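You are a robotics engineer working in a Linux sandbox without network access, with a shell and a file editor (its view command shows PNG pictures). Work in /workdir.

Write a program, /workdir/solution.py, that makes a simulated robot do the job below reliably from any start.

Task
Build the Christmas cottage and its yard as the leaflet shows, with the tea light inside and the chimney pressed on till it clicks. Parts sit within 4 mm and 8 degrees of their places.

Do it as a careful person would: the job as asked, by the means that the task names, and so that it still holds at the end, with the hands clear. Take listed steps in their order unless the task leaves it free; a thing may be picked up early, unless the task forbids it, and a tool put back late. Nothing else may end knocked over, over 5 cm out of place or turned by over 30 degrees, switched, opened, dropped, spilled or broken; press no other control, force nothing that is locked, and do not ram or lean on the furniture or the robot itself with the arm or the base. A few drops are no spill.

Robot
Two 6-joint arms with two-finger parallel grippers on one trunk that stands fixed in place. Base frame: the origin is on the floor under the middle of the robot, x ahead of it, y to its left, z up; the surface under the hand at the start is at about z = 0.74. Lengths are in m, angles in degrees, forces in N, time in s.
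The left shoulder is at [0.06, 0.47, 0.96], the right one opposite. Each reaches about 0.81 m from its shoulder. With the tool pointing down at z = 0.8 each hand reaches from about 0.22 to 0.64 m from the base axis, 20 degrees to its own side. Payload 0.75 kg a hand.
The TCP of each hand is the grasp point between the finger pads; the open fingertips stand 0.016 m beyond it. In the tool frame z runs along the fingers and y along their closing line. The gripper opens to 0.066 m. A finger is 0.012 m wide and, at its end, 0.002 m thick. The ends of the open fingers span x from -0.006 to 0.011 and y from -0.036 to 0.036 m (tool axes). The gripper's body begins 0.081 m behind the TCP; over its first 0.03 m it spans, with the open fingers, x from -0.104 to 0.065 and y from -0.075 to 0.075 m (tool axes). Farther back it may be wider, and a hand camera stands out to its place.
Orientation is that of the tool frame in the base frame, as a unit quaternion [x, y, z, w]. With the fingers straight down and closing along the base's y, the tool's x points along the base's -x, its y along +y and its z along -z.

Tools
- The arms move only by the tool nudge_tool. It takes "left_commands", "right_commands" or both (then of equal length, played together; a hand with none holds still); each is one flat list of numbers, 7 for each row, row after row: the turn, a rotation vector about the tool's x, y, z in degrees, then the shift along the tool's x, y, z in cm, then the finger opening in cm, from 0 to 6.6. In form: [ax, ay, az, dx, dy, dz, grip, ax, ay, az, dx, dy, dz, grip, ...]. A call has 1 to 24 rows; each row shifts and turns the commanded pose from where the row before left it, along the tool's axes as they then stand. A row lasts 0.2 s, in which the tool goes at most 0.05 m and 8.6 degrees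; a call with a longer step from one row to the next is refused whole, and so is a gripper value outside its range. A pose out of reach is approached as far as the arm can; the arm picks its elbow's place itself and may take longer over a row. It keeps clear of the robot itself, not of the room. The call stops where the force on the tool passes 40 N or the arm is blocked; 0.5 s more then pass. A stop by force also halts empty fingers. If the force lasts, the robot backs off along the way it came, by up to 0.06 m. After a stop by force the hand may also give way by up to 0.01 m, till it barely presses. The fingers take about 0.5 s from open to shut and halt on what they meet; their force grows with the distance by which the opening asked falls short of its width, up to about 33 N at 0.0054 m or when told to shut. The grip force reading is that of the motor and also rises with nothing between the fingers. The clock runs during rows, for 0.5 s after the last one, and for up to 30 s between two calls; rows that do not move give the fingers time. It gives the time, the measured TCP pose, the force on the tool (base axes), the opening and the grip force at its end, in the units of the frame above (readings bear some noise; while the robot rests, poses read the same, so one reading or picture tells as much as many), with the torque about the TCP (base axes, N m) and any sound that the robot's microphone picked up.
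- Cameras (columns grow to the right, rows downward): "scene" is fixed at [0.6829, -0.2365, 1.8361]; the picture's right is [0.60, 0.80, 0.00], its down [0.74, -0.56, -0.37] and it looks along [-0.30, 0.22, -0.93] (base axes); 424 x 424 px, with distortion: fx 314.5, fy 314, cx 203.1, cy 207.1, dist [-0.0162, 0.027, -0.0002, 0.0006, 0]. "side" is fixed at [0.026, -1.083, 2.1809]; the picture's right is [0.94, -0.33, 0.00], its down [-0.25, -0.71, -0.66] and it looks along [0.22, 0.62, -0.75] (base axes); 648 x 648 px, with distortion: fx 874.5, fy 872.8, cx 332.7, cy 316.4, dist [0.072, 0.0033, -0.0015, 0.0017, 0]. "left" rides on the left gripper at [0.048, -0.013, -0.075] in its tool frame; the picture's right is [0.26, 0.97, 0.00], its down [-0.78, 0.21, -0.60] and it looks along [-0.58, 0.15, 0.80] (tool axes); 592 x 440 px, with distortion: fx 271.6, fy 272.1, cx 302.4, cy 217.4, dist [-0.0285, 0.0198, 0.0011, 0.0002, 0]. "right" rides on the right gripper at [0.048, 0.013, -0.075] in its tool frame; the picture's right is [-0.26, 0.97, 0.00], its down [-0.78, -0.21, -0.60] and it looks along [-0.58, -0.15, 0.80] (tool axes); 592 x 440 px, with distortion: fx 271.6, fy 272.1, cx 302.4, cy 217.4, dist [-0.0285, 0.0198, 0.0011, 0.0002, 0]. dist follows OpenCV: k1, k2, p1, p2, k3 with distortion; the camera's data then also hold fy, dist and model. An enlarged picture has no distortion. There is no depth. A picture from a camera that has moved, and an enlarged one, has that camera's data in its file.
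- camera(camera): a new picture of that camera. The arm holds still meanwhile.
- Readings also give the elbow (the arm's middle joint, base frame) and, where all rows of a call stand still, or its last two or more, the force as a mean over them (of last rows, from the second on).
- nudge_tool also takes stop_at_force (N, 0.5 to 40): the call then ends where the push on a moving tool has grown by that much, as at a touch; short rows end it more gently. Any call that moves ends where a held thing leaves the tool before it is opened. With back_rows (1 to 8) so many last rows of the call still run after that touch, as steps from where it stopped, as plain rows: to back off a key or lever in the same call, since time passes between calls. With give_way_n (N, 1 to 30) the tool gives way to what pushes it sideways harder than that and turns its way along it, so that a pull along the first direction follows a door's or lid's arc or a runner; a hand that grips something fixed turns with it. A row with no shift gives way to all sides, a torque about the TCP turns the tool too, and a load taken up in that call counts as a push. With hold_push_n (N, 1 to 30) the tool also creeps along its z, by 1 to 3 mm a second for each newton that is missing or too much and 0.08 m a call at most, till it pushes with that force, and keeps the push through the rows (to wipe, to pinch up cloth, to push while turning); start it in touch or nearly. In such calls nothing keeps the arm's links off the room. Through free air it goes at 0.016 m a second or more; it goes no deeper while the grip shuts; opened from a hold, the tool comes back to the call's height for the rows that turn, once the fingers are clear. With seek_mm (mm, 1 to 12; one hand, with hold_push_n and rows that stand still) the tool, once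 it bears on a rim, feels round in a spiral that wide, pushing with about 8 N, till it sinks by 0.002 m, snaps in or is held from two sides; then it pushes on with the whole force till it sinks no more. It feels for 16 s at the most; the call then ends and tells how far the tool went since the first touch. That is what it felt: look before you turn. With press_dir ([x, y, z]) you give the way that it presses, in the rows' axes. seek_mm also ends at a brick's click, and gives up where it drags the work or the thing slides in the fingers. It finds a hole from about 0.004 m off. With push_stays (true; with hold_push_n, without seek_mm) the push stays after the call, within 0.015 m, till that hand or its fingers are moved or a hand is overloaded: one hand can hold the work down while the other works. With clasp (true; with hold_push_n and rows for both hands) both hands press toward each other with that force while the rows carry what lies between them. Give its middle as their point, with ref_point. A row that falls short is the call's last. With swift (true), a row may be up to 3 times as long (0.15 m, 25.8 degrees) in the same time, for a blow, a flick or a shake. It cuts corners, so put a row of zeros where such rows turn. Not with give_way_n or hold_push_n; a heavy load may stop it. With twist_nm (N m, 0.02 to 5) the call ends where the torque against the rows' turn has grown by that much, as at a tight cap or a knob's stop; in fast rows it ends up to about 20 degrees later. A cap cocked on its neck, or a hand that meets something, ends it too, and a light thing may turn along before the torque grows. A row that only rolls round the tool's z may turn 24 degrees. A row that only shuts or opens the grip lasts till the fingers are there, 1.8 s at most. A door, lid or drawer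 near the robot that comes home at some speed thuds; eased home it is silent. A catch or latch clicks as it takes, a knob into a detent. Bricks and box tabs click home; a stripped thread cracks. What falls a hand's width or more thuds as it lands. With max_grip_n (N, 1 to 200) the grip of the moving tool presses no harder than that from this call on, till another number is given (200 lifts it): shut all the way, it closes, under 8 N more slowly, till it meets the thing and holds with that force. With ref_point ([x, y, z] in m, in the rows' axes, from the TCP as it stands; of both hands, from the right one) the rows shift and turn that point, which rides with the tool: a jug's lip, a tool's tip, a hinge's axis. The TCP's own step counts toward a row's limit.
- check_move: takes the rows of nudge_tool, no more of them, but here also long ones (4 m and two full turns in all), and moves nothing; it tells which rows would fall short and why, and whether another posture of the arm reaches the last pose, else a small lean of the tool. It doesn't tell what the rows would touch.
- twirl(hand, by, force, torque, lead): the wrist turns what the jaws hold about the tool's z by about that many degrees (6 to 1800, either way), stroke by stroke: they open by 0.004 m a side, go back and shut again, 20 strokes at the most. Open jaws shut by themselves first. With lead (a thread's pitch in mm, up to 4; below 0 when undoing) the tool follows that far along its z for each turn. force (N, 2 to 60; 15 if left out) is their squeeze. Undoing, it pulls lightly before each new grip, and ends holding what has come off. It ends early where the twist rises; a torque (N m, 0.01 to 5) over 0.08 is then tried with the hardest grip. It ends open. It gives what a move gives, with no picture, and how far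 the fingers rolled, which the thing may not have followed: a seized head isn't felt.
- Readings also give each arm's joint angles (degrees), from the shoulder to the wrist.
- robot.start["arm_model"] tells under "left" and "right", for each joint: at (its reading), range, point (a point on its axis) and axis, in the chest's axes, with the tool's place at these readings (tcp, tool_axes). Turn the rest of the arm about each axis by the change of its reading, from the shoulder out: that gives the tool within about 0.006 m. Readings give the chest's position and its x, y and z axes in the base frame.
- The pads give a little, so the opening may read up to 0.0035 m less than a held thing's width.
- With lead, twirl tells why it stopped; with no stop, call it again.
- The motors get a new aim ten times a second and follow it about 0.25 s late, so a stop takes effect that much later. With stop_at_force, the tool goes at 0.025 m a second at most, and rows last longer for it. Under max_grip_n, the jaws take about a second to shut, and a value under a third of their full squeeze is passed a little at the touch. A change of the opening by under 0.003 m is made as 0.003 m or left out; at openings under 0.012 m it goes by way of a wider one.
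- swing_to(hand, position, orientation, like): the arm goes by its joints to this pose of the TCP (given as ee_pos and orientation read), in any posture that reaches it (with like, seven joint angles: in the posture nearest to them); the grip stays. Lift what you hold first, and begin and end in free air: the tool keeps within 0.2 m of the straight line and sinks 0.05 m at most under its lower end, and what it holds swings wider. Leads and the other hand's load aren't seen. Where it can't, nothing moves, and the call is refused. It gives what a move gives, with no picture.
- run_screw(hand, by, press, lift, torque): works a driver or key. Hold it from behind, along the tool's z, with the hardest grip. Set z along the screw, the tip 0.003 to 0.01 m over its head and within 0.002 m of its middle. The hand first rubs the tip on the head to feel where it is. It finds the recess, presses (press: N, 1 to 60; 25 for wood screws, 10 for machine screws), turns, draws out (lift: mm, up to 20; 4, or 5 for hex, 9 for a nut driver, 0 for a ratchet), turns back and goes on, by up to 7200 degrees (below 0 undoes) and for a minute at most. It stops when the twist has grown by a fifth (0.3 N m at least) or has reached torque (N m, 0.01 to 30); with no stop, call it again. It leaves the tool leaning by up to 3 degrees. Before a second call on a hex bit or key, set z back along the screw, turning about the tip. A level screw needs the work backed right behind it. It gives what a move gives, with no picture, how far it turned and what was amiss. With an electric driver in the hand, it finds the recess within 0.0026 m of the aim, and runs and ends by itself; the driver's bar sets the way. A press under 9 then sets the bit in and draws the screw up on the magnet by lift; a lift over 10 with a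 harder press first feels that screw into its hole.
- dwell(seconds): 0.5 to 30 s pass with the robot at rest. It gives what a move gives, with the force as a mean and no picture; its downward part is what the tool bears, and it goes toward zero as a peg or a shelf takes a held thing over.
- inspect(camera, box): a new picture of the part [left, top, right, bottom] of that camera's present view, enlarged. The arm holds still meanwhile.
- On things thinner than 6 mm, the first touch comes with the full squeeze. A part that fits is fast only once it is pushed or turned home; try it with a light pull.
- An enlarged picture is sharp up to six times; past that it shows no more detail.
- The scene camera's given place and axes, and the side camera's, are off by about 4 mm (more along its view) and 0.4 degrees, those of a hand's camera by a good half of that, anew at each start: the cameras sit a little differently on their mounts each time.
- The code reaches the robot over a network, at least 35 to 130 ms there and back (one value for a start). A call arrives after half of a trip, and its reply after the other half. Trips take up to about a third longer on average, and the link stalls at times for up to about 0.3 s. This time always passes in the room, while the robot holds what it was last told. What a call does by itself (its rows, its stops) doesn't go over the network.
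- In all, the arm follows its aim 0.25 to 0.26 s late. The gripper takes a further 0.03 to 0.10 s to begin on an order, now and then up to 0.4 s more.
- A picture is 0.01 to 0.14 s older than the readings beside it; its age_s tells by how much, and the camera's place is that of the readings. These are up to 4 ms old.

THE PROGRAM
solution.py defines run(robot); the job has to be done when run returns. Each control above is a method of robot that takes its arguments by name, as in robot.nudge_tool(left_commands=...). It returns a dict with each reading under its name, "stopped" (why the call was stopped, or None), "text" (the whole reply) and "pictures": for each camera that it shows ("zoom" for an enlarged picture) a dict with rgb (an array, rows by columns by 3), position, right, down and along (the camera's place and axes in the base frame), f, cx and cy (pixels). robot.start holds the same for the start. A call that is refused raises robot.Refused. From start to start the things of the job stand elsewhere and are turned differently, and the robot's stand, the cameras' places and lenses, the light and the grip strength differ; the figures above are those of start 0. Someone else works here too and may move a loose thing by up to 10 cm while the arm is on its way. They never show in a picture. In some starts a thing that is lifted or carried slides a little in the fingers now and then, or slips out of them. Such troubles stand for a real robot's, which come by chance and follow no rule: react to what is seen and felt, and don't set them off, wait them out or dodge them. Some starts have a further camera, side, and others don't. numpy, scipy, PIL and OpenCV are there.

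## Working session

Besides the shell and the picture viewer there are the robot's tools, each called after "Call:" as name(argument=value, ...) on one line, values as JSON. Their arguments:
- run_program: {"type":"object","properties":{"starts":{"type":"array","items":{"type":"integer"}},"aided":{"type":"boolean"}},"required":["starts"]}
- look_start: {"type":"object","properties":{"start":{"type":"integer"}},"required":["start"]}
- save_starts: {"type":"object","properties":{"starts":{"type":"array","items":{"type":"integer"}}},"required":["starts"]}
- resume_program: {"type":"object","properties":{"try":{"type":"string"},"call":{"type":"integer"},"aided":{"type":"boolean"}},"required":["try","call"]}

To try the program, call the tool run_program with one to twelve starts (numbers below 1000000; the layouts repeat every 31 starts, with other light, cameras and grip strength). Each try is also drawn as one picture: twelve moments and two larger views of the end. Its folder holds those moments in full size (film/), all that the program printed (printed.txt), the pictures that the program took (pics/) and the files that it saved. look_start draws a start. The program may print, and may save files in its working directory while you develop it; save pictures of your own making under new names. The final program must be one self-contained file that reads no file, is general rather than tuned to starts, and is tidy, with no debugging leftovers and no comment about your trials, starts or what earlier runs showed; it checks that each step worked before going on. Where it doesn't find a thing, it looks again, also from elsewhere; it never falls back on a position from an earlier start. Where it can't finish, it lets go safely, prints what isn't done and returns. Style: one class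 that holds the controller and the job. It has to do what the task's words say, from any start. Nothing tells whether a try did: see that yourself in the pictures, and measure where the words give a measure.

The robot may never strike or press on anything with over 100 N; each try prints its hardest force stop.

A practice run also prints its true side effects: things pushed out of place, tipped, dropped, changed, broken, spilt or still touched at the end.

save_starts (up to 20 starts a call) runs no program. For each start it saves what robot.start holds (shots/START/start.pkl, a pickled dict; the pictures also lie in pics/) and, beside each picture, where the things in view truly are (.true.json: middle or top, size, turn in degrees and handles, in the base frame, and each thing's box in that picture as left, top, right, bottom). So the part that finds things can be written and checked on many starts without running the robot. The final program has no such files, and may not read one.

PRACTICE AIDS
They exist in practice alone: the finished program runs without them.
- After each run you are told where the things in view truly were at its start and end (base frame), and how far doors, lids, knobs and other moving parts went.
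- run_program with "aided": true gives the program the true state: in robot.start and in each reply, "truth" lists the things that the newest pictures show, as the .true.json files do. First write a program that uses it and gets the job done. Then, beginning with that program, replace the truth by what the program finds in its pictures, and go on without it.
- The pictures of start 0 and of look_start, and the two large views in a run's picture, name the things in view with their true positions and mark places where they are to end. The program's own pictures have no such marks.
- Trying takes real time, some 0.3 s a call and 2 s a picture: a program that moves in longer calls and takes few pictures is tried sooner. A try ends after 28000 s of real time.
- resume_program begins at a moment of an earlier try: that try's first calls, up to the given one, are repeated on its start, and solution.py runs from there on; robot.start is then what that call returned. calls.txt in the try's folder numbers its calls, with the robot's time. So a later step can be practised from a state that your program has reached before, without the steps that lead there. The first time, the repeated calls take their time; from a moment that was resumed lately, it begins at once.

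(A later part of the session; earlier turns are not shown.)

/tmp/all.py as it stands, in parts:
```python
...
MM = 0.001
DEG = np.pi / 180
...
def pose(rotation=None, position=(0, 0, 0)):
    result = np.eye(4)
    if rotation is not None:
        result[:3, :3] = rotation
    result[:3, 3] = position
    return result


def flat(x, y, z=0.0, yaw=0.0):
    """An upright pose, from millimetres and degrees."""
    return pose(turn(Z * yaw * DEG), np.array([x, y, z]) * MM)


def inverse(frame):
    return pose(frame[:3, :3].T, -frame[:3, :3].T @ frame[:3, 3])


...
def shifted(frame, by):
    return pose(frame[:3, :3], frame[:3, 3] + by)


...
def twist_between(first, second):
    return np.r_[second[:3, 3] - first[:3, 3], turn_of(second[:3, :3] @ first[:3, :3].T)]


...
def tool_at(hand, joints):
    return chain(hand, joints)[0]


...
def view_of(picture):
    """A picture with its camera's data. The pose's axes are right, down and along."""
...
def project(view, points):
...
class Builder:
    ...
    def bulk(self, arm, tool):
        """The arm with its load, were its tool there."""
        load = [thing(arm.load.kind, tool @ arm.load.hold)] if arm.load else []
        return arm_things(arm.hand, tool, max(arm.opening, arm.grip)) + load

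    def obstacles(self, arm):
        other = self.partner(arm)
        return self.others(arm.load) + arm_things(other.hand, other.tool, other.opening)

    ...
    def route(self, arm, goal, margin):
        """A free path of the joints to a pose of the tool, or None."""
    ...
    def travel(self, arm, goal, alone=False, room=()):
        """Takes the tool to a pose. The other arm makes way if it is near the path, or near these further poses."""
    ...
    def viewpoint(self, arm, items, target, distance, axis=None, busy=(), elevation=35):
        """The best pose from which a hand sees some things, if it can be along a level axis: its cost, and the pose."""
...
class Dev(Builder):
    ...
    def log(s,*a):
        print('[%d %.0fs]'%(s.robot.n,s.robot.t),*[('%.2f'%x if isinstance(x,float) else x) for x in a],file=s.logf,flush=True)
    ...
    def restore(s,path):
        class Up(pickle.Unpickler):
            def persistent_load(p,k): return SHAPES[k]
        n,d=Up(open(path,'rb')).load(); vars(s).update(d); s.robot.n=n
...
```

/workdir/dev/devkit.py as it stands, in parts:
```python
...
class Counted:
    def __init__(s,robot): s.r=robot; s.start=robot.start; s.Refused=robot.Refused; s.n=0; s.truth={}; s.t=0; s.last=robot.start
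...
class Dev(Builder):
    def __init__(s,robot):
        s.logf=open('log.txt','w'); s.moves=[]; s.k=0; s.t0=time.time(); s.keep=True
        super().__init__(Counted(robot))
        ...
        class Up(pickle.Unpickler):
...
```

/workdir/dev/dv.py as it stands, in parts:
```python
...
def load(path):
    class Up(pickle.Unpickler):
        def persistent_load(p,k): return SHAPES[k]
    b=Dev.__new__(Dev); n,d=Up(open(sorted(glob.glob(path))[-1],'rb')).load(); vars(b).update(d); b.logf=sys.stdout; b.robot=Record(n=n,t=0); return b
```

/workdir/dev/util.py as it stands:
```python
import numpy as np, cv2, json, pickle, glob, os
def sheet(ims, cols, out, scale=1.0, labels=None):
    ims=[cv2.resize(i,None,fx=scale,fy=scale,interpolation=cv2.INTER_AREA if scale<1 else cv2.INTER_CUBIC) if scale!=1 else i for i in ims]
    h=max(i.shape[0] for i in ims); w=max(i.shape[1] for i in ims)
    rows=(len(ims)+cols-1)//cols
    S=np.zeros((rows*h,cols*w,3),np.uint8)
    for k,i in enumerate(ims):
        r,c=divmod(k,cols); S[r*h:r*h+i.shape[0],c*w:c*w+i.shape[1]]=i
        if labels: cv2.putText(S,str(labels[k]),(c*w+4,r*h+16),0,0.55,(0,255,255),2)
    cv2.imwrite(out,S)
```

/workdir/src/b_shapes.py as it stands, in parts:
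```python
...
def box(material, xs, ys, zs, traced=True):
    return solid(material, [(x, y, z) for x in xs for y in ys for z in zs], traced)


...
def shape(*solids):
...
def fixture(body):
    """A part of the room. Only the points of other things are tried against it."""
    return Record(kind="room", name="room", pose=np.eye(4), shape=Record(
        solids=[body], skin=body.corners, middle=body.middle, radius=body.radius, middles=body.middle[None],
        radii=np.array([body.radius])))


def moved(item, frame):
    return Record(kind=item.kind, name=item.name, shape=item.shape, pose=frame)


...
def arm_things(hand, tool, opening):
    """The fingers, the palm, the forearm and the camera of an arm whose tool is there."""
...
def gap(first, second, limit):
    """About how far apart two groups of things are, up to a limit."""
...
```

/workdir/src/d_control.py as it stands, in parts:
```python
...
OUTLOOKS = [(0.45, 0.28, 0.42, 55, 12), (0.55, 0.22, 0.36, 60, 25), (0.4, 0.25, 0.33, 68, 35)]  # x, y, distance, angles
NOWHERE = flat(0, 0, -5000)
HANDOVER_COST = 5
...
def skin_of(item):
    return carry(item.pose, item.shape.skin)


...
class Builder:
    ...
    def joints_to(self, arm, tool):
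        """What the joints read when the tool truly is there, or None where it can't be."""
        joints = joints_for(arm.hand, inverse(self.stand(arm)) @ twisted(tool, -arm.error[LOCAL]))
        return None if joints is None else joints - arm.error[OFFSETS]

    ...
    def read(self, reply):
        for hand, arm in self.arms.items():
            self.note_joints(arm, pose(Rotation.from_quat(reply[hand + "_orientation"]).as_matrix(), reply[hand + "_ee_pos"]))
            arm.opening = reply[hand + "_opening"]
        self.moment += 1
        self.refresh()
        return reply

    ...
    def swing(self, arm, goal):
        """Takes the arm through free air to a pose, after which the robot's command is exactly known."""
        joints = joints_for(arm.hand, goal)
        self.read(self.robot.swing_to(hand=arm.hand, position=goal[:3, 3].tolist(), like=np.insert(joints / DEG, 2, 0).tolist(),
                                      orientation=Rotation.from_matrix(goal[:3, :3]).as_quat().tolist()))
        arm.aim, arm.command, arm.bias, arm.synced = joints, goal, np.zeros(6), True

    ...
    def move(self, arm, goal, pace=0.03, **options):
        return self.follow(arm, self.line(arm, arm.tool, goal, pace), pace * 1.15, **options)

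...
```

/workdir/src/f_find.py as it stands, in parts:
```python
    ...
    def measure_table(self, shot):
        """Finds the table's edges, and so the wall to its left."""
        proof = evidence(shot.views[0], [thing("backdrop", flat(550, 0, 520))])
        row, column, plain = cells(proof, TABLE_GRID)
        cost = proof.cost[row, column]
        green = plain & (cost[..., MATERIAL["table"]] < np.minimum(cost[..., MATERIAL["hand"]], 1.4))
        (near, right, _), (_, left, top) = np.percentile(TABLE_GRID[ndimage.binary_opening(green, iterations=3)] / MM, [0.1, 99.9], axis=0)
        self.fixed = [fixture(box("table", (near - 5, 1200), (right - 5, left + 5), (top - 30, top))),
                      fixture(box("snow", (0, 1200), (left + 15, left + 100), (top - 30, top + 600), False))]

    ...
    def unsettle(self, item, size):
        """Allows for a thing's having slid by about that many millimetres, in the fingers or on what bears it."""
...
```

```bash
cd /workdir && cat src/g_handle.py src/h_job.py dev/devkit.py dev/exp12.py dev/dv.py dev/build.py
```

```text
    # ------------------------------------------------------------ handling a part

    def confirm(self, arms, focus, close=None):
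        """Looks, and gives up the step if a thing of the focus is not where it should be."""
        for name in self.look(arms, focus, close):
            if not self.things[name].holder:
                self.things[name].sure = False
            raise Trouble(f"the {name} is not where it was expected")

    def close_on(self, arm, item, grip):
        """Shuts the fingers on a part, which they centre between them."""
        middle = pose(None, PADS)
        off = twist_between(middle, inverse(arm.tool) @ item.pose @ grip.pose @ middle) * [1, 0, 1, 0, 1, 0]
        self.set_grip(arm, 0)
        self.log("closed", item.name, arm.opening * 1e3, grip.width * 1e3, off * U)
        if not max(grip.width - 0.009, 0.0012) < arm.opening < grip.width + 0.006:
            self.set_grip(arm, grip.opening)
            return False
        if item.holder:
            item.holder.load = None
        item.hold, item.holder, item.grip, item.parent = twisted(middle, off) @ inverse(grip.pose @ middle), arm, grip, None
        arm.load, item.done = item, False
        self.refresh()
        self.rebind(item, self.slopes(None, 0 * Z), spread_of(0.2, 0.5))
        self.unsettle(item, 1.2)
        return True

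    def take(self, item, link):
        arm, grip, parent = link.arm, link.grip, item.parent
        within = inverse(item.pose) @ link.frame @ grip.pose
        grip = Record(**{**vars(grip), "pose": within})
        arm.grip = grip.opening
        self.travel(arm, shifted(item.pose @ within, 0.045 * Z), room=[item.pose @ within])
        self.confirm([arm], [parent, item] if parent else [item], skin_of(item))
        self.move(arm, shifted(item.pose @ within, 0.016 * Z), pace=0.015)
        self.move(arm, shifted(item.pose @ within, 0.006 * Z), pace=0.01)
        self.move(arm, item.pose @ within, pace=0.006)
        self.settle(arm, item.pose @ within, 1.8 * MM, 2)
        if not self.close_on(arm, item, grip):
            item.sure = False
            raise Trouble(f"the fingers missed the {item.name}")
        self.move(arm, shifted(arm.tool, 0.02 * Z), pace=0.008, rest=0, free=False)
        self.move(arm, shifted(arm.tool, 0.025 * Z), rest=2)
        if parent:
            self.unsettle(parent, 0.5)

    def hand_over(self, item, meeting):
        """Passes the held part to the other hand."""
        giver, taker, opening = item.holder, self.partner(item.holder), item.grip.opening
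        self.travel(giver, meeting.frame @ inverse(item.hold))
        taker.grip = meeting.grip.opening
        self.travel(taker, backed(item.pose @ meeting.grip.pose, 0.06), alone=True)
        self.unsettle(item, 2)
        self.confirm([giver, taker], [item], skin_of(item))
        self.move(taker, backed(item.pose @ meeting.grip.pose, 0.025), pace=0.015)
        self.look([taker], [item])
        self.move(taker, backed(item.pose @ meeting.grip.pose, 0.008), pace=0.01)
        self.move(taker, item.pose @ meeting.grip.pose, pace=0.006)
        self.settle(taker, item.pose @ meeting.grip.pose, 1.5 * MM, 3)
        passed = self.close_on(taker, item, meeting.grip)
        if passed:
            self.set_grip(giver, opening)
        leaving = giver if passed else taker
        self.move(leaving, backed(leaving.tool, 0.06), pace=0.015, rest=2)
        if not passed:
            raise Trouble(f"the other hand missed the {item.name}")
        self.confirm([giver, taker], [item], skin_of(item))

    def fit_in(self, item, parent, frame):
        """Sets the held part into its seat and lets it go. The other hand watches."""
        arm, helper, entry = item.holder, self.partner(item.holder), PARTS[item.kind].entry
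        spot, base = inverse(parent.pose) @ frame, self.things["base"]
        support = base if parent.name == "roof" else parent

        def over(height, aside=0 * Z):
            return shifted(parent.pose @ spot, height * Z + aside) @ inverse(item.hold)

        def error():
            return twist_between(parent.pose @ spot, item.pose)

        def look(close=False):
            mouth = carry(shifted(parent.pose @ spot, entry * Z), item.shape.skin[item.shape.skin[:, 2] < 0.02])
            self.confirm(watchers, [support, item], np.vstack([mouth, skin_of(item)]) if close else None)

        self.travel(arm, over(entry + 0.03), room=[over(0)])
        _, tool = self.viewpoint(helper, [moved(item, shifted(frame, height * Z)) for height in (entry, 0)],
                                 frame[:3, 3] + (entry + item.shape.skin[:, 2].min()) * Z, 0.2, over(0)[:3, 1],
                                 [piece for height in (0, entry + 0.03) for piece in arm_things(arm.hand, over(height), item.grip.opening)])
        watchers = [arm] if tool is None else [helper, arm]
        if tool is not None:
            helper.grip = WIDE
            self.travel(helper, tool, alone=True)
        self.unsettle(item, 2)
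        self.unsettle(parent, 0.5)
        look()
        if not self.easiest(arm, item, [parent.pose @ spot], Record(**{**vars(item.grip), "pose": inverse(item.hold)}), entry + 0.01):
            raise Trouble(f"the {item.name} sits badly in the fingers")
        for attempt in range(8):
            aside = turn(Z * 2.4 * attempt) @ X * 0.8 * MM * (attempt > 2)
            self.move(arm, over(entry + 0.013), pace=0.01, rest=2)
            look(close=True)
            for height in (0.008, 0.003):
                self.move(arm, over(entry + height, aside), pace=0.005)
            self.log("hover", error() * U)
            self.move(arm, over(entry - 0.007, aside), pace=0.003, free=False)
            self.unsettle(support, 1)
            self.unsettle(item, 0.5)
            look()
            self.log("probe", error() * U)
            if error()[2] < entry - 0.003 and self.lower(arm, over, error, look, support):
                break
            self.move(arm, shifted(arm.tool, (entry + 0.02 - error()[2]) * Z), pace=0.01, free=False)
        else:
            raise Trouble(f"the {item.name} doesn't go in")
        if item.kind == "chimney":
            self.click(arm, item)
        self.let_go(arm, parent)
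        self.unsettle(support, 1)
        self.confirm(watchers, [support, item], skin_of(item))
        self.log("RESULT", item.name, error() * U)

    def lower(self, arm, over, error, look, support):
        """Lowers a part that has begun to go in; tells whether it got down to its seat."""
        item, jams = arm.load, 0
        while jams < 3:
            height = error()[2] - 0.016 if error()[2] > 0.02 else -0.002 - 0.002 * jams
            self.move(arm, over(height), pace=0.006, free=False)
            self.log("lower", height * 1e3, error() * U)
            if height < 0 or error()[2] > height + 0.005:
                self.unsettle(support, 1)
                self.unsettle(item, 0.5)
                look()
                self.log("lowered", error() * U)
                if error()[2] < (0.008 if item.kind == "chimney" else 0.0015):
                    return True
                jams += 1
        return False

    def click(self, arm, item):
        """Presses the chimney down, ever harder, till it is heard to click."""
        start = arm.aim
        for force in (8, 14, 20, 26, 32):
            reply = self.press(arm, start, force)
            self.log("press", force, arm.tool[:3, 3] * 1e3, reply[arm.hand + "_ft_force"])
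            if "click" in reply["text"] or reply["stopped"]:
                break
        item.clicked = "click" in reply["text"]
        self.move(arm, arm.tool, free=False)

    def let_go(self, arm, parent=None):
        """Opens the fingers and draws them up, clear of the part."""
        item = self.unload(arm, spread_of(1.5, 2), parent)
        self.set_grip(arm, item.grip.opening)
        rise = skin_of(item)[:, 2].max() - carry(arm.tool, PADS)[2] + 0.025
        self.move(arm, shifted(arm.tool, min(rise, 0.04) * Z), pace=0.012, rest=2)

    # ------------------------------------------------------------ the job

    def seated(self, item, parent, spot):
        error = difference(item.kind, parent.pose @ spot, item.pose)
        return not item.holder and norm(error[:3]) < 3 * MM and norm(error[3:]) < 6 * DEG

    def bring(self, item, parent, spot):
        """Takes a part from where it is to its seat."""
        for _ in range(5):
            plan = self.plan(item, parent.pose @ spot)
            if not plan:
                raise Trouble(f"no grip takes the {item.name} to its place")
            if not item.holder:
                self.take(item, plan.start)
            elif plan.meeting:
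                self.hand_over(item, plan.meeting)
            else:
                return self.fit_in(item, parent, plan.end.frame)

    def recover(self):
        """After some trouble: takes the hands up out of the work, and makes sure of the robot's command."""
        for arm in self.arms.values():
            if gap(self.bulk(arm, arm.tool), self.others(arm.load), 0.015) < 0.015 or not arm.synced:
                self.follow(arm, self.raised(arm, arm.tool, arm.tool[2, 3] + 0.05) or [arm.joints], 0.015, free=False)
            if not arm.synced:
                self.swing(arm, tool_at(arm.hand, arm.joints))

    def persist(self, step, *arguments):
        """Tries a step till it says that it is done; a board that has been lost is found again first."""
        reason = "it doesn't stay done"
        for _ in range(8):
            try:
                for board in map(self.things.get, BOARDS):
                    for index in range(len(OUTLOOKS)):
                        if not board.sure:
                            self.find_board(board, self.outlook(index))
                if step(*arguments):
                    return
            except Trouble as trouble:
                reason = trouble
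                self.log("TROUBLE", trouble)
                self.recover()
        raise Trouble(reason)

    def build(self, name, parent, spot):
        item, parent = self.things[name], self.things[parent]
        if not item.sure:
            self.locate(item)
        if not self.seated(item, parent, spot):
            self.bring(item, parent, spot)
        item.done = self.seated(item, parent, spot)
        if item.done:
            self.put(item, item.pose, SEATED, parent)
        return item.done

    def draw_base(self):
        """Slides the base by its ring toward where both hands reach all of it; tells whether it was there already."""
        base, table = self.things["base"], self.fixed[0].shape.solids[0]
        boards = [self.things["rack"], self.things["board"]]
        near = table.low[0] - 0.02 + base.pose[0, 3] - skin_of(base)[:, 0].min()
        ideal = np.array([max(near, 0.375), 0.04, base.pose[2, 3]]) - base.pose[:3, 3]
        room = min(gap([base], boards, 0.012) - 2 * MM, 0.01)
        shifts = sorted(ideal + lattice((0.01 * X, 20), (0.01 * Y, 12)), key=lambda shift: norm((shift - ideal) * [1.5, 1, 1]))
        shift = next((shift for shift in shifts if shift[0] >= ideal[0] and all(
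            gap([moved(base, shifted(base.pose, share * shift))], boards, 0.012) >= room for share in (1, 0.75, 0.5, 0.25))), 0 * Z)
        self.log("drag", base.pose[:3, 3], shift)
        if norm(shift) < 0.025:
            return True
        ring = base.pose @ flat(0, 35)
        choices = [(self.strain(arm, tool) + self.strain(arm, shifted(tool, shift)) + ((tilt - 15) / 25) ** 2, arm, tool)
                   for arm in self.arms.values() for spin in range(0, 360, 15) for tilt in (0, 15, 30, 45)
                   for tool in [ring @ grip_pose(Z * 5 * MM * np.sin(tilt * DEG), 0, spin, tilt)]]
        cost, arm, tool = next((choice for choice in sorted(choices, key=lambda choice: choice[0]) if all(
            gap(arm_things(choice[1].hand, shifted(choice[2], share * shift), WIDE), self.others(base, self.fixed[0]), 0.01) >= 0.01
            for share in (0, 0.5, 1))), (np.inf, None, None))
        if cost == np.inf:
            return True
        within, arm.grip = inverse(base.pose) @ tool, WIDE
        self.travel(arm, shifted(tool, 0.05 * Z), room=[tool, shifted(tool, shift)])
        self.confirm([arm], [base])
        self.move(arm, shifted(base.pose @ within, 0.015 * Z), pace=0.015)
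        self.move(arm, shifted(base.pose @ within, 0.005 * Z), pace=0.01)
        self.move(arm, shifted(base.pose @ within, -0.001 * Z), pace=0.005, free=False)
        self.set_grip(arm, 0)
        start = arm.tool
        self.log("ring", arm.opening * 1e3)
        if arm.opening > 0.04:
            self.move(arm, shifted(start, shift + 0.008 * unit(shift)), pace=0.01, free=False)
            self.relocate(base, shifted(base.pose, (arm.tool - start)[:3, 3] * [1, 1, 0]), ROUGHLY)
        self.set_grip(arm, WIDE)
        self.move(arm, shifted(arm.tool, 0.08 * Z), rest=2)
        self.confirm([arm], [base])
        return False

import pickle,time,os,traceback
np.set_printoptions(precision=2,suppress=True,linewidth=200)
U=np.array([1e3]*3+[1/DEG]*3)
def draw(view,things,targets=None,scale=1,spacing=3):
    im=cv2.resize(np.clip(view.rgb[...,::-1],0,255).astype(np.uint8),None,fx=scale,fy=scale,interpolation=cv2.INTER_CUBIC)
    e=outline(view,things,targets or things,spacing)
    if not len(e.points): return im
    off,sure=find_edges(view,e,2.5)
    for p,o,s in zip(project(view,e.points),off,sure):
        c=(0,255,0) if s>0.1 and abs(o)<1.6 else (255,0,255)
        q=np.round((p+0.5)*scale-0.5).astype(int); im[max(q[1],0):q[1]+1+(scale>1),max(q[0],0):q[0]+1+(scale>1)]=c
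    return im
class Counted:
    def __init__(s,robot): s.r=robot; s.start=robot.start; s.Refused=robot.Refused; s.n=0; s.truth={}; s.t=0; s.last=robot.start
    def __getattr__(s,name):
        f=getattr(s.r,name)
        def call(**k):
            s.n+=1; r=f(**k); s.t=r.get('time_s',s.t); s.last=r; return r
        return call
class Dev(Builder):
    def __init__(s,robot):
        s.logf=open('log.txt','w'); s.moves=[]; s.k=0; s.t0=time.time(); s.keep=True
        super().__init__(Counted(robot))
    def log(s,*a):
        print('[%d %.0fs]'%(s.robot.n,s.robot.t),*[('%.2f'%x if isinstance(x,float) else x) for x in a],file=s.logf,flush=True)
    def send(s,arm,aims,rest=0,**o):
        before=(arm.aim.copy(),arm.joints.copy()); r=super().send(arm,aims,rest,**o)
        s.moves.append((arm.hand,before,aims,arm.aim.copy(),arm.joints.copy(),o,r['stopped']))
        extra=[l for l in r['text'].split('\n') if not l.startswith(('time_s','left_','right_','chest','left joints','right joints'))]
        if r['stopped'] or extra: s.log('  reply',r['stopped'],extra)
        return r
    def fit(s,shot,targets,others=None):
        r=super().fit(shot,targets,others); s.lastfit=(r,targets); return r
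    def observe(s,shot,targets,others=None):
        got=super().observe(shot,targets,others); r,T=s.lastfit; d=r.change.reshape(-1,6)*U
        s.log('  see#%d'%s.k,shot.camera[0],'sur %.1f'%np.sqrt(r.change@np.linalg.solve(r.expected,r.change)),' '.join('%s%s:%d/%d(%.1f)'%('' if got.get(t.name,0)>=.55 else '~',t.name[:4]+t.name[-1]*t.name[-1].isdigit(),f,n,norm(x[:3])) for t,f,n,x in zip(T,r.found,r.seen,d) if n>=12 and (t.holder or t.name in BOARDS or t.name==getattr(s,'current','') or f<.55*n)),
              ' '.join('!%s:%.2f'%(t.name,got[t.name]) for t in targets if not any(t is u for u in T) and t.name in got))
        if s.keep:
            s.aimed(shot); os.makedirs('see',exist_ok=True)
            cv2.imwrite('see/%03d.jpg'%s.k,np.hstack([draw(v,others+targets if others else s.others(),targets)[:min(u.size[1] for u in shot.views)] for v in shot.views]),[1,90])
            if len(shot.views)>1 and shot.arm:
                v=shot.views[-1]; s.dump('see/%03d.pkl'%s.k,Record(view=Record(**{**vars(v),'rgb':cv2.imencode('.jpg',v.rgb.astype(np.uint8),[1,96])[1]}),things={n:moved(t,t.pose) for n,t in s.things.items()},fixed=s.fixed,held=[t.name for t in s.things.values() if t.holder]))
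        s.k+=1
        return got
    def plan(s,item,seat):
        t=time.process_time(); p=super().plan(item,seat); tl=lambda g:'%d/r%d'%(np.degrees(np.arctan2(-g.pose[2,0],-g.pose[2,2])),g.rank)
        s.log('PLAN',item.name,'%.1fs'%(time.process_time()-t),*(('start',p.start.arm.hand,tl(p.start.grip),float(p.start.cost),'end',p.end.arm.hand,tl(p.end.grip),float(p.end.cost),'meet %s %.1f'%(tl(p.meeting.grip),p.meeting.cost) if p.meeting else '') if p else ('none',)))
        return p
    def pinpoint(s,item):
        before=item.pose; shots=super().pinpoint(item); s.aimed(shots[-1]); os.makedirs('see',exist_ok=True)
        cv2.imwrite('see/pin%03d.jpg'%s.k,np.hstack([draw(h.views[-1],s.others(),[item])[:424] for h in shots]),[1,90])
        s.log('PIN#%d'%s.k,item.name,item.sure,middle_of(item)*1e3,'tilt %.0f'%np.degrees(np.arccos(item.pose[2,2].clip(-1,1))))
        s.pin=(item.name,before,shots); s.save('pin'); del s.pin; s.k+=1
        return shots
    def dump(s,path,obj):
        class P(pickle.Pickler):
            def persistent_id(p,o): return next((k for k,v in SHAPES.items() if v is o),None) if isinstance(o,Record) and hasattr(o,'solids') else None
        with open(path,'wb') as f: P(f).dump(obj)
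    def save(s,name):
        s.dump('cp_%s_%d.pkl'%(name.replace(' ',''),s.robot.n),(s.robot.n,{k:v for k,v in vars(s).items() if k not in('robot','logf')}))
    def restore(s,path):
        class Up(pickle.Unpickler):
            def persistent_load(p,k): return SHAPES[k]
        n,d=Up(open(path,'rb')).load(); vars(s).update(d); s.robot.n=n
def truths(reply):
    t=reply.get('truth') or []
    return t['things'] if isinstance(t,dict) else t
def run(robot):
    b=Dev(robot)
    try: body(b)
    except Exception: traceback.print_exc(file=b.logf); print('EXC')
    b.save('end')
def body(b):
    if os.path.exists('/workdir/dev/resume.txt'): b.restore(open('/workdir/dev/resume.txt').read().strip())
    else:
        b.survey(); b.save('survey'); b.persist(b.draw_base); b.save('drag')
    for name,parent,spot in STEPS:
        if not b.things[name].done:
            b.current=name; b.log('=====',name,'%.0fs real'%(time.time()-b.t0)); b.persist(b.build,name,parent,spot); b.save(name)
    for a in b.arms.values(): b.travel(a,b.rest_pose(a))
import sys,glob,pickle,json,time; sys.path.insert(0,'/workdir/dev')
from util import sheet
_s=''.join(open(f).read() for f in sorted(glob.glob('/workdir/src/*.py')))+'\n'+open('/workdir/dev/devkit.py').read()
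open('/tmp/all.py','w').write(_s); exec(compile(_s,'/tmp/all.py','exec'))
def load(path):
    class Up(pickle.Unpickler):
        def persistent_load(p,k): return SHAPES[k]
    b=Dev.__new__(Dev); n,d=Up(open(sorted(glob.glob(path))[-1],'rb')).load(); vars(b).update(d); b.logf=sys.stdout; b.robot=Record(n=n,t=0); return b
import sys,glob
src=''.join(open(f).read() for f in sorted(glob.glob('/workdir/src/*.py')))
if len(sys.argv)>1: src+='\n'+open('/workdir/dev/devkit.py').read()+'\n'+open('/workdir/dev/'+sys.argv[1]+'.py').read()
open('/workdir/solution.py','w').write(src.rstrip()+'\n')
compile(src,'solution.py','exec')
```

```bash
cd /workdir && grep -v "see#" runs/017_start0/log.txt | cut -c1-220 | tail -120; ls runs/017_start0
```

```text
[12 4s] drag [0.52 0.04 0.76] [-0.14 -0.    0.  ]
[19 36s] ring 46.50
[23 43s] drag [0.37 0.04 0.76] [ 0. -0.  0.]
[23 43s] ===== post 1 48s real
[23 43s] PLAN post 1 0.1s start left 10/r0 0.01 end left 10/r0 0.02 
[31 56s] closed post 1 17.20 18.00 [-0.34 -0.    0.63 -0.   -0.12 -0.  ]
[33 59s] PLAN post 1 0.0s start left 9/r0 0.00 end left 9/r0 0.01 
[46 79s] hover [ 0.08  0.59 18.12  0.21 -0.1   0.05]
[49 80s] probe [ 1.01 -1.07 14.33  0.01 -0.25  0.11]
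[57 88s] hover [ 1.04 -0.86 19.75 -0.28 -0.13 -0.05]
[60 90s] probe [ 0.92 -0.65 13.86  0.2  -0.11  0.22]
[68 97s] hover [-0.44 -0.79 17.51  0.01 -0.1   0.26]
[71 98s] probe [ 0.48 -0.8  13.31  0.25 -0.2   0.17]
[79 105s] hover [ 1.1   1.14 18.25  0.11 -0.1  -0.07]
[82 107s] probe [ 0.32  0.   12.8  -0.11  0.07  0.2 ]
[90 114s] hover [-2.19  1.67 16.87  0.36  0.29  0.2 ]
[93 116s] probe [-0.25  0.67  7.75 -0.25  0.15  0.43]
[94 117s] lower -2.00 [-0.23  0.59 -0.08 -0.03  0.23  0.3 ]
[96 117s] lowered [-0.06  0.5  -0.14 -0.27  0.03  0.4 ]
[102 121s] RESULT post 1 [ 0.28  0.2  -0.02 -0.04 -0.28  0.56]
[102 121s] ===== post 2 145s real
[102 121s] PLAN post 2 0.1s start left 10/r0 0.01 end left 10/r0 0.02 
[110 134s] closed post 2 17.20 18.00 [ 0.01  0.   -0.34  0.    0.06  0.  ]
[112 137s] PLAN post 2 0.0s start left 10/r0 0.00 end left 10/r0 0.02 
[123 150s] hover [ 0.69  0.23 19.02  0.28  0.02  0.04]
[126 151s] probe [ 0.97 -1.39 13.5   0.53 -0.12 -0.22]
[134 158s] hover [ 0.56 -1.6  18.56 -0.26 -0.24  0.05]
[137 159s] probe [ 1.29 -1.87 13.98  0.41 -0.13  0.36]
[145 166s] hover [-0.19 -1.43 17.32 -0.06  0.08 -0.27]
[148 168s] probe [ 1.03 -1.49 14.14  0.55 -0.26 -0.02]
[156 174s] hover [-0.09  1.61 16.85  0.22  0.22  0.1 ]
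[159 175s] probe [ 0.33 -0.2   9.56 -0.06 -0.08  0.42]
[160 177s] lower -2.00 [-0.05 -0.66  1.67  0.06 -0.17  0.4 ]
[162 177s] lowered [ 0.14 -0.38  1.33  0.29 -0.24  0.53]
[168 181s] RESULT post 2 [ 0.19  0.03  0.32 -0.05 -0.01  1.85]
[168 181s] ===== post 3 216s real
[168 181s] PLAN post 3 0.1s start left 10/r0 0.02 end left 10/r0 0.02 
[176 195s] closed post 3 17.20 18.00 [-0.31  0.    0.09 -0.    0.01  0.  ]
[178 198s] PLAN post 3 0.0s start left 10/r0 0.00 end left 10/r0 0.02 
[181 212s] TROUBLE there is no free way
[181 212s] PLAN post 3 0.0s start left 10/r0 0.00 end left 10/r0 0.02 
[182 215s] TROUBLE there is no free way
[182 215s] PLAN post 3 0.0s start left 10/r0 0.00 end left 10/r0 0.02 
[183 218s] TROUBLE there is no free way
[183 218s] PLAN post 3 0.0s start left 10/r0 0.00 end left 10/r0 0.02 
[184 222s] TROUBLE there is no free way
[184 222s] PLAN post 3 0.0s start left 10/r0 0.00 end left 10/r0 0.02 
[185 225s] TROUBLE there is no free way
[185 225s] PLAN post 3 0.0s start left 10/r0 0.00 end left 10/r0 0.02 
[186 228s] TROUBLE there is no free way
[186 228s] PLAN post 3 0.0s start left 10/r0 0.00 end left 10/r0 0.02 
[187 232s] TROUBLE there is no free way
[187 232s] PLAN post 3 0.0s start left 10/r0 0.00 end left 10/r0 0.02 
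[188 235s] TROUBLE there is no free way
Traceback (most recent call last):
  File "solution.py", line 1816, in run
    try: body(b)
         ~~~~^^^
  File "solution.py", line 1826, in body
    b.current=name; b.log('=====',name,'%.0fs real'%(time.time()-b.t0)); b.persist(b.build,name,parent,spot); b.save(name)
                                                                         ~~~~~~~~~^^^^^^^^^^^^^^^^^^^^^^^^^^
  File "solution.py", line 1694, in persist
    raise Trouble(reason)
<run_path>.Trouble: there is no free way
calls.txt
cp_drag_23.pkl
cp_end_188.pkl
cp_post1_102.pkl
cp_post2_168.pkl
cp_survey_12.pkl
film
film.png
log.txt
pics
printed.txt
see
solution.py
```

```bash
cd /workdir && export OMP_NUM_THREADS=1 OPENBLAS_NUM_THREADS=1 && cat > dev/t3.py <<'E'
from dv import *
b=load('/workdir/runs/017_start0/cp_end_*.pkl')
L,R=b.arms['left'],b.arms['right']
print(L.tool[:3,3],R.tool[:3,3],R.joints/DEG)
item=L.load; base=b.things['base']; frame=base.pose@flat(53,72,0,180); entry=0.015
over=lambda h: shifted(frame,h*Z)@inverse(item.hold)
c,tool=b.viewpoint(R,[moved(item, shifted(frame, height * Z)) for height in (entry, 0)],frame[:3, 3] + (entry + item.shape.skin[:, 2].min()) * Z, 0.2, over(0)[:3, 1],[piece for height in (0, entry + 0.03) for piece in arm_things(L.hand, over(height), item.grip.opening)])
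print(c,tool,b.joints_to(R,tool)/DEG)
for m in (0.025,0.012,0.005):
    p=b.route(R,tool,m); print(m,p and len(p))
ob=b.obstacles(R)
print([ (o.name,round(gap(b.bulk(R,R.tool),[o],0.05),3)) for o in ob if gap(b.bulk(R,R.tool),[o],0.05)<0.05])
print([ (o.name,round(gap(b.bulk(R,tool),[o],0.05),3)) for o in ob if gap(b.bulk(R,tool),[o],0.05)<0.05])
E
python dev/t3.py; tail -25 runs/017_start0/calls.txt | cut -c1-150
```

```text
[0.31 0.1  0.87] [ 0.25 -0.36  1.04] [ 31.5  -26.7  119.67  -1.16  85.98  29.97]
2.3861638332739394 [[-0.71 -0.26  0.66  0.16]
 [-0.19  0.97  0.18  0.11]
 [-0.68  0.   -0.73  0.85]
 [ 0.    0.    0.    1.  ]] [ 93.68  51.49  60.34 -47.25  65.95  95.63]
0.025 None
0.012 None
0.005 None
[]
[('palm', np.float64(0.036))]
164 180.7 s nudge_tool
165 180.7 s camera
166 180.8 s inspect
167 181.0 s camera
168 181.0 s inspect
169 187.0 s nudge_tool
170 190.1 s nudge_tool
171 190.2 s camera
172 190.2 s inspect
173 191.5 s nudge_tool
174 192.7 s nudge_tool
175 193.6 s nudge_tool
176 195.0 s nudge_tool
177 196.5 s nudge_tool
178 197.7 s nudge_tool
179 204.4 s nudge_tool
180 206.7 s nudge_tool
181 211.6 s nudge_tool
182 214.9 s nudge_tool
183 218.2 s nudge_tool
184 221.5 s nudge_tool
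185 224.9 s nudge_tool
186 228.2 s nudge_tool
187 231.6 s nudge_tool
188 235.0 s nudge_tool
```

View /workdir/runs/017_start0/film.png

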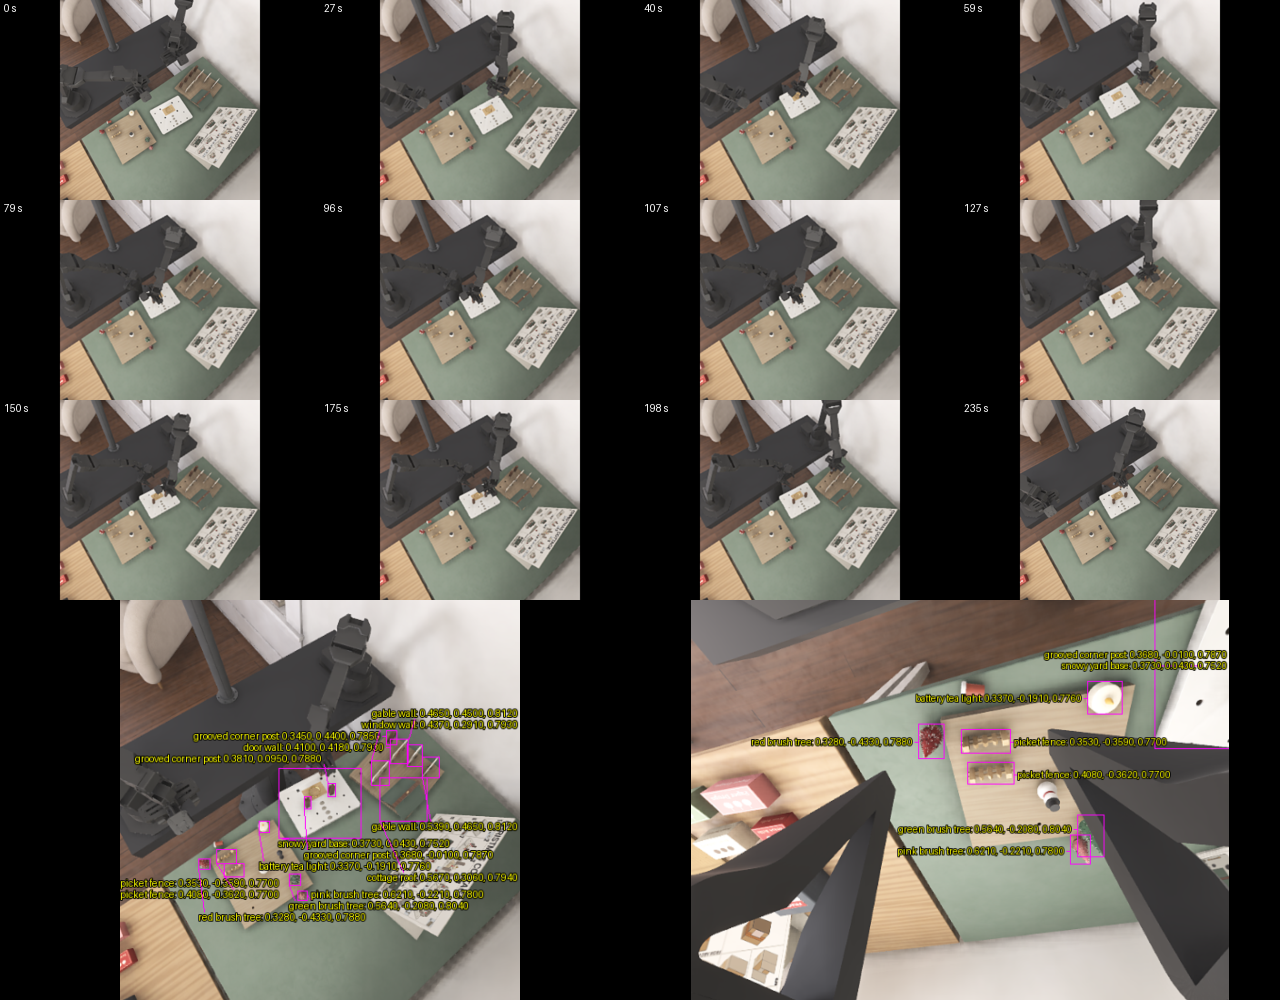

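```bash
cd /workdir && export OMP_NUM_THREADS=1 OPENBLAS_NUM_THREADS=1 && cat > dev/t4.py <<'E'
from dv import *
ims=[]
for s in (0,3,5):
    st=pickle.load(open('/workdir/shots/%d/start.pkl'%s,'rb'))
    for cam in ('scene','side'):
        if cam not in st['pictures']: continue
        v=view_of(st['pictures'][cam]); k=648/v.size[0]
        im=cv2.resize(v.rgb[...,::-1].astype(np.uint8),None,fx=k,fy=k)
        for x,z,c in ((0.15,0.83,(0,0,255)),(0.2,0.83,(0,255,255)),(0.25,0.74,(0,255,0))):
            p=project(v,np.array([(x,y,z) for y in np.arange(-.6,.61,.05)]))*k
            for q in p: cv2.circle(im,tuple(int(a) for a in q),1,c,-1)
        ims.append(im[:648,:648])
cv2.imwrite('/workdir/v/bench.png',np.hstack(ims[:2]))
E
python dev/t4.py
```

```text
(no output)
```

View /workdir/v/bench.png

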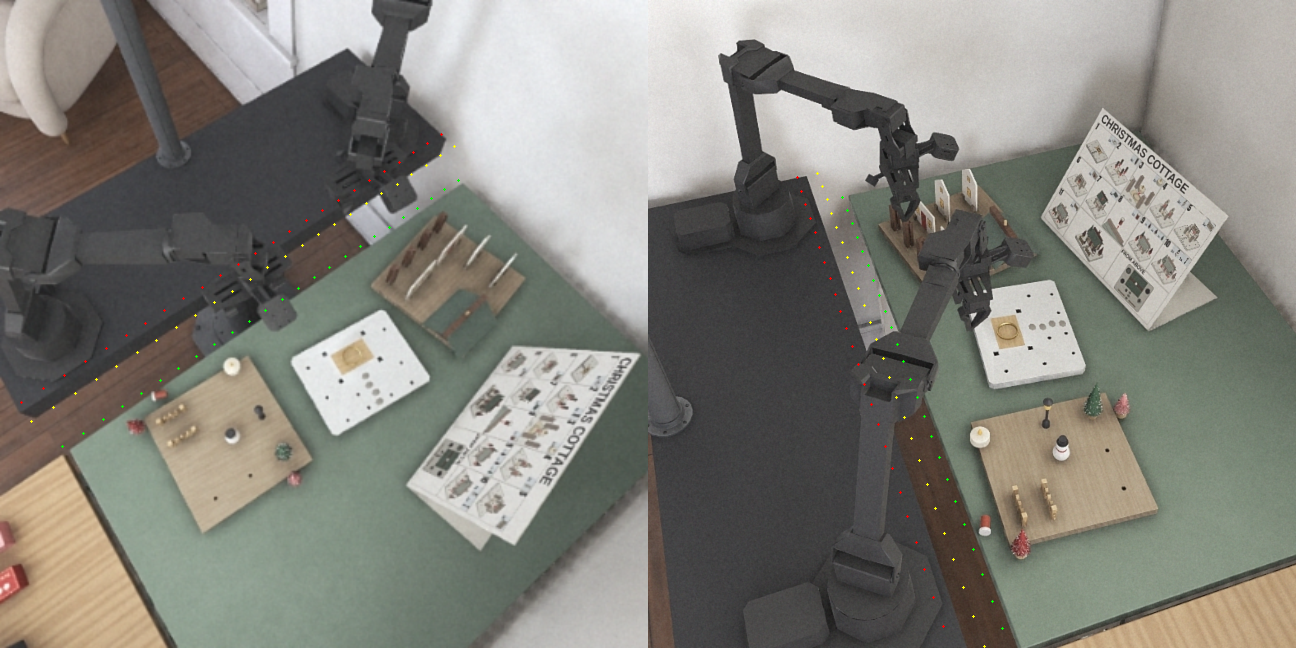

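```bash
cd /workdir && export OMP_NUM_THREADS=1 OPENBLAS_NUM_THREADS=1 && python - <<'E'
import re
p='src/f_find.py'; s=open(p).read()
s=s.replace('''(top - 30, top + 600), False))]''','''(top - 30, top + 600), False)), BENCH]''')
open(p,'w').write(s)
p='src/d_control.py'; s=open(p).read()
s=s.replace('''NOWHERE = flat''','''BENCH = fixture(box("hand", (-300, 165), (-620, 620), (790, 836), False))             # on which the arms stand
NOWHERE = flat''')
open(p,'w').write(s)
E
cat > dev/exp13.py <<'E'
def body(b):
    b.restore('/workdir/runs/017_start0/cp_end_188.pkl'); b.fixed.append(BENCH)
    arm,helper=b.arms['left'],b.arms['right']; item=arm.load; base=b.things['base']; spot=flat(53,72,0,180); entry=0.015
    over=lambda h,a=0*Z: shifted(base.pose@spot,h*Z+a)@inverse(item.hold)
    error=lambda: twist_between(base.pose@spot,item.pose)*U
    frame=base.pose@spot
    c,tool=b.viewpoint(helper,[moved(item, shifted(frame, height * Z)) for height in (entry, 0)],frame[:3, 3], 0.2, over(0)[:3, 1],[piece for height in (0, entry + 0.03) for piece in arm_things(arm.hand, over(height), item.grip.opening)])
    b.log('view',c,tool[:3,3]); b.travel(helper,tool,alone=True)
    def look(close=False):
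        b.look([helper,arm],[base,item],skin_of(item) if close else None)
    b.unsettle(item,2); look()
    for k,(aside,push,seek) in enumerate([((2,0),5,3),((0,2),5,3),((-2,0),5,3),((0,-2),3,4),((0,0),5,3),((1.5,1.5),8,4),((0,0),5,0),((1,0),5,0)]):
        aside=np.r_[aside,0]*MM
        b.move(arm,over(entry+0.013,aside),pace=0.01,rest=2); look(True)
        b.move(arm,over(entry+0.008,aside),pace=0.005); b.move(arm,over(entry+0.003,aside),pace=0.005)
        b.log('hover',aside*1e3,push,seek,error()); before=base.pose.copy(); hold=item.hold.copy()
        r=b.read(b.robot.nudge_tool(left_commands=[0,0,0,0,0,0,0]*(3 if seek else 10),hold_push_n=push,press_dir=(-arm.tool[2,:3]).tolist(),**({'seek_mm':seek} if seek else {})))
        b.log('seek',r['stopped'],[l for l in r['text'].split('\n') if not l.startswith(('time_s','left_','right_','chest'))],r['left_ft_force'],[k for k in r if not k.startswith(('left','right'))],error())
        b.unsettle(base,1); b.unsettle(item,0.5); look(True)
        b.log('after',error(),'base moved',twist_between(before,base.pose)*U,'slid',twist_between(hold,item.hold)*U)
        up=arm.tool[2,:3]*0.7
        r=b.read(b.robot.nudge_tool(left_commands=[0,0,0,*up.tolist(),0]*6))
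        b.log('up',error())
        b.swing(arm,tool_at('left',arm.joints)); b.log('swung',error())
        b.unsettle(base,1); b.unsettle(item,0.5)
E
python dev/build.py exp13
```

```text
(no output)
```

Call:
resume_program(try="017_start0", call=188, aided=true)

```text
start 0: the program crashed; ended at 235 s after 0 calls; force stops 0; side effects: cottage post1 is still touched; picture: runs/018_start0/film.png
truly, at the start (base frame, m): snowy yard base middle [0.517, 0.042, 0.752], turned 83.0 degrees; grooved corner post middle [0.345, 0.439, 0.785], turned -78.0 degrees; grooved corner post middle [0.359, 0.375, 0.785], turned -78.0 degrees; grooved corner post middle [0.372, 0.31, 0.785], turned -78.0 degrees; grooved corner post middle [0.386, 0.246, 0.785], turned -78.0 degrees; door wall middle [0.411, 0.417, 0.793], turned -78.0 degrees; window wall middle [0.438, 0.29, 0.793], turned -78.0 degrees; gable wall middle [0.466, 0.449, 0.812], turned -78.0 degrees; gable wall middle [0.539, 0.465, 0.812], turned -78.0 degrees; battery tea light middle [0.337, -0.191, 0.776], turned 23.0 degrees; cottage roof middle [0.572, 0.305, 0.794], turned 96.0 degrees; picket fence middle [0.353, -0.359, 0.77], turned -94.0 degrees; picket fence middle [0.408, -0.362, 0.77], turned -94.0 degrees; green brush tree middle [0.564, -0.208, 0.804], turned -94.0 degrees; pink brush tree middle [0.621, -0.221, 0.78], turned 84.0 degrees; red brush tree middle [0.328, -0.433, 0.788], turned 95.0 degrees
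truly, at the end (base frame, m): snowy yard base middle [0.373, 0.043, 0.752], turned 83.0 degrees; grooved corner post middle [0.345, 0.44, 0.785], turned -78.0 degrees; grooved corner post middle [0.308, 0.103, 0.833], turned -97.0 degrees; grooved corner post middle [0.381, 0.095, 0.788], turned 173.0 degrees; grooved corner post middle [0.368, -0.01, 0.787], turned 82.0 degrees; door wall middle [0.41, 0.418, 0.793], turned -78.0 degrees; window wall middle [0.437, 0.291, 0.793], turned -78.0 degrees; gable wall middle [0.465, 0.45, 0.812], turned -78.0 degrees; gable wall middle [0.539, 0.465, 0.812], turned -78.0 degrees; battery tea light middle [0.337, -0.191, 0.776], turned 23.0 degrees; cottage roof middle [0.567, 0.306, 0.794], turned 95.0 degrees; picket fence middle [0.353, -0.359, 0.77], turned -94.0 degrees; picket fence middle [0.408, -0.362, 0.77], turned -94.0 degrees; green brush tree middle [0.564, -0.208, 0.804], turned -94.0 degrees; pink brush tree middle [0.621, -0.221, 0.78], turned 84.0 degrees; red brush tree middle [0.328, -0.433, 0.788], turned 95.0 degrees
Traceback (most recent call last):
  File "solution.py", line 1816, in run
    b=Dev(robot)
  File "solution.py", line 1770, in __init__
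    super().__init__(Counted(robot))
    ~~~~~~~~~~~~~~~~^^^^^^^^^^^^^^^^
  File "solution.py", line 826, in __init__
    arm.lens = inverse(tool_at(hand, arm.joints)) @ view_of(robot.start["pictures"][hand]).pose
                                                            ~~~~~~~~~~~~~~~~~~~~~~~^^^^^^
KeyError: 'left'
```

```bash
cd /workdir && python - <<'E'
p='dev/devkit.py'; s=open(p).read()
s=s.replace("        super().__init__(Counted(robot))","        if {'left','right'}<=set(robot.start.get('pictures') or ()): super().__init__(Counted(robot))\n        else: s.robot=Counted(robot)")
s=s.replace("n,d=Up(open(path,'rb')).load(); vars(s).update(d); s.robot.n=n","n,d=Up(open(path,'rb')).load(); d.pop('t0'); vars(s).update(d); s.robot.n=n")
open(p,'w').write(s)
E
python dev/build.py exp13
```

```text
(no output)
```

Call:
resume_program(try="017_start0", call=188, aided=true)

```text
start 0: the program ran to its end; ended at 380 s after 116 calls; force stops 0; side effects: cottage post1 is still touched; picture: runs/019_start0/film.png
truly, at the start (base frame, m): snowy yard base middle [0.517, 0.042, 0.752], turned 83.0 degrees; grooved corner post middle [0.345, 0.439, 0.785], turned -78.0 degrees; grooved corner post middle [0.359, 0.375, 0.785], turned -78.0 degrees; grooved corner post middle [0.372, 0.31, 0.785], turned -78.0 degrees; grooved corner post middle [0.386, 0.246, 0.785], turned -78.0 degrees; door wall middle [0.411, 0.417, 0.793], turned -78.0 degrees; window wall middle [0.438, 0.29, 0.793], turned -78.0 degrees; gable wall middle [0.466, 0.449, 0.812], turned -78.0 degrees; gable wall middle [0.539, 0.465, 0.812], turned -78.0 degrees; battery tea light middle [0.337, -0.191, 0.776], turned 23.0 degrees; cottage roof middle [0.572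, 0.305, 0.794], turned 96.0 degrees; picket fence middle [0.353, -0.359, 0.77], turned -94.0 degrees; picket fence middle [0.408, -0.362, 0.77], turned -94.0 degrees; green brush tree middle [0.564, -0.208, 0.804], turned -94.0 degrees; pink brush tree middle [0.621, -0.221, 0.78], turned 84.0 degrees; red brush tree middle [0.328, -0.433, 0.788], turned 95.0 degrees
truly, at the end (base frame, m): snowy yard base middle [0.358, 0.06, 0.752], turned 82.0 degrees; grooved corner post middle [0.345, 0.44, 0.785], turned -78.0 degrees; grooved corner post middle [0.293, 0.127, 0.822], turned -97.0 degrees; grooved corner post middle [0.368, 0.113, 0.788], turned 172.0 degrees; grooved corner post middle [0.353, 0.008, 0.787], turned 82.0 degrees; door wall middle [0.41, 0.418, 0.793], turned -78.0 degrees; window wall middle [0.437, 0.291, 0.793], turned -78.0 degrees; gable wall middle [0.465, 0.45, 0.812], turned -78.0 degrees; gable wall middle [0.539, 0.465, 0.812], turned -78.0 degrees; battery tea light middle [0.337, -0.191, 0.776], turned 23.0 degrees; cottage roof middle [0.567, 0.306, 0.794], turned 95.0 degrees; picket fence middle [0.353, -0.359, 0.77], turned -94.0 degrees; picket fence middle [0.408, -0.362, 0.77], turned -94.0 degrees; green brush tree middle [0.564, -0.208, 0.804], turned -94.0 degrees; pink brush tree middle [0.621, -0.221, 0.78], turned 84.0 degrees; red brush tree middle [0.328, -0.433, 0.788], turned 95.0 degrees
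```

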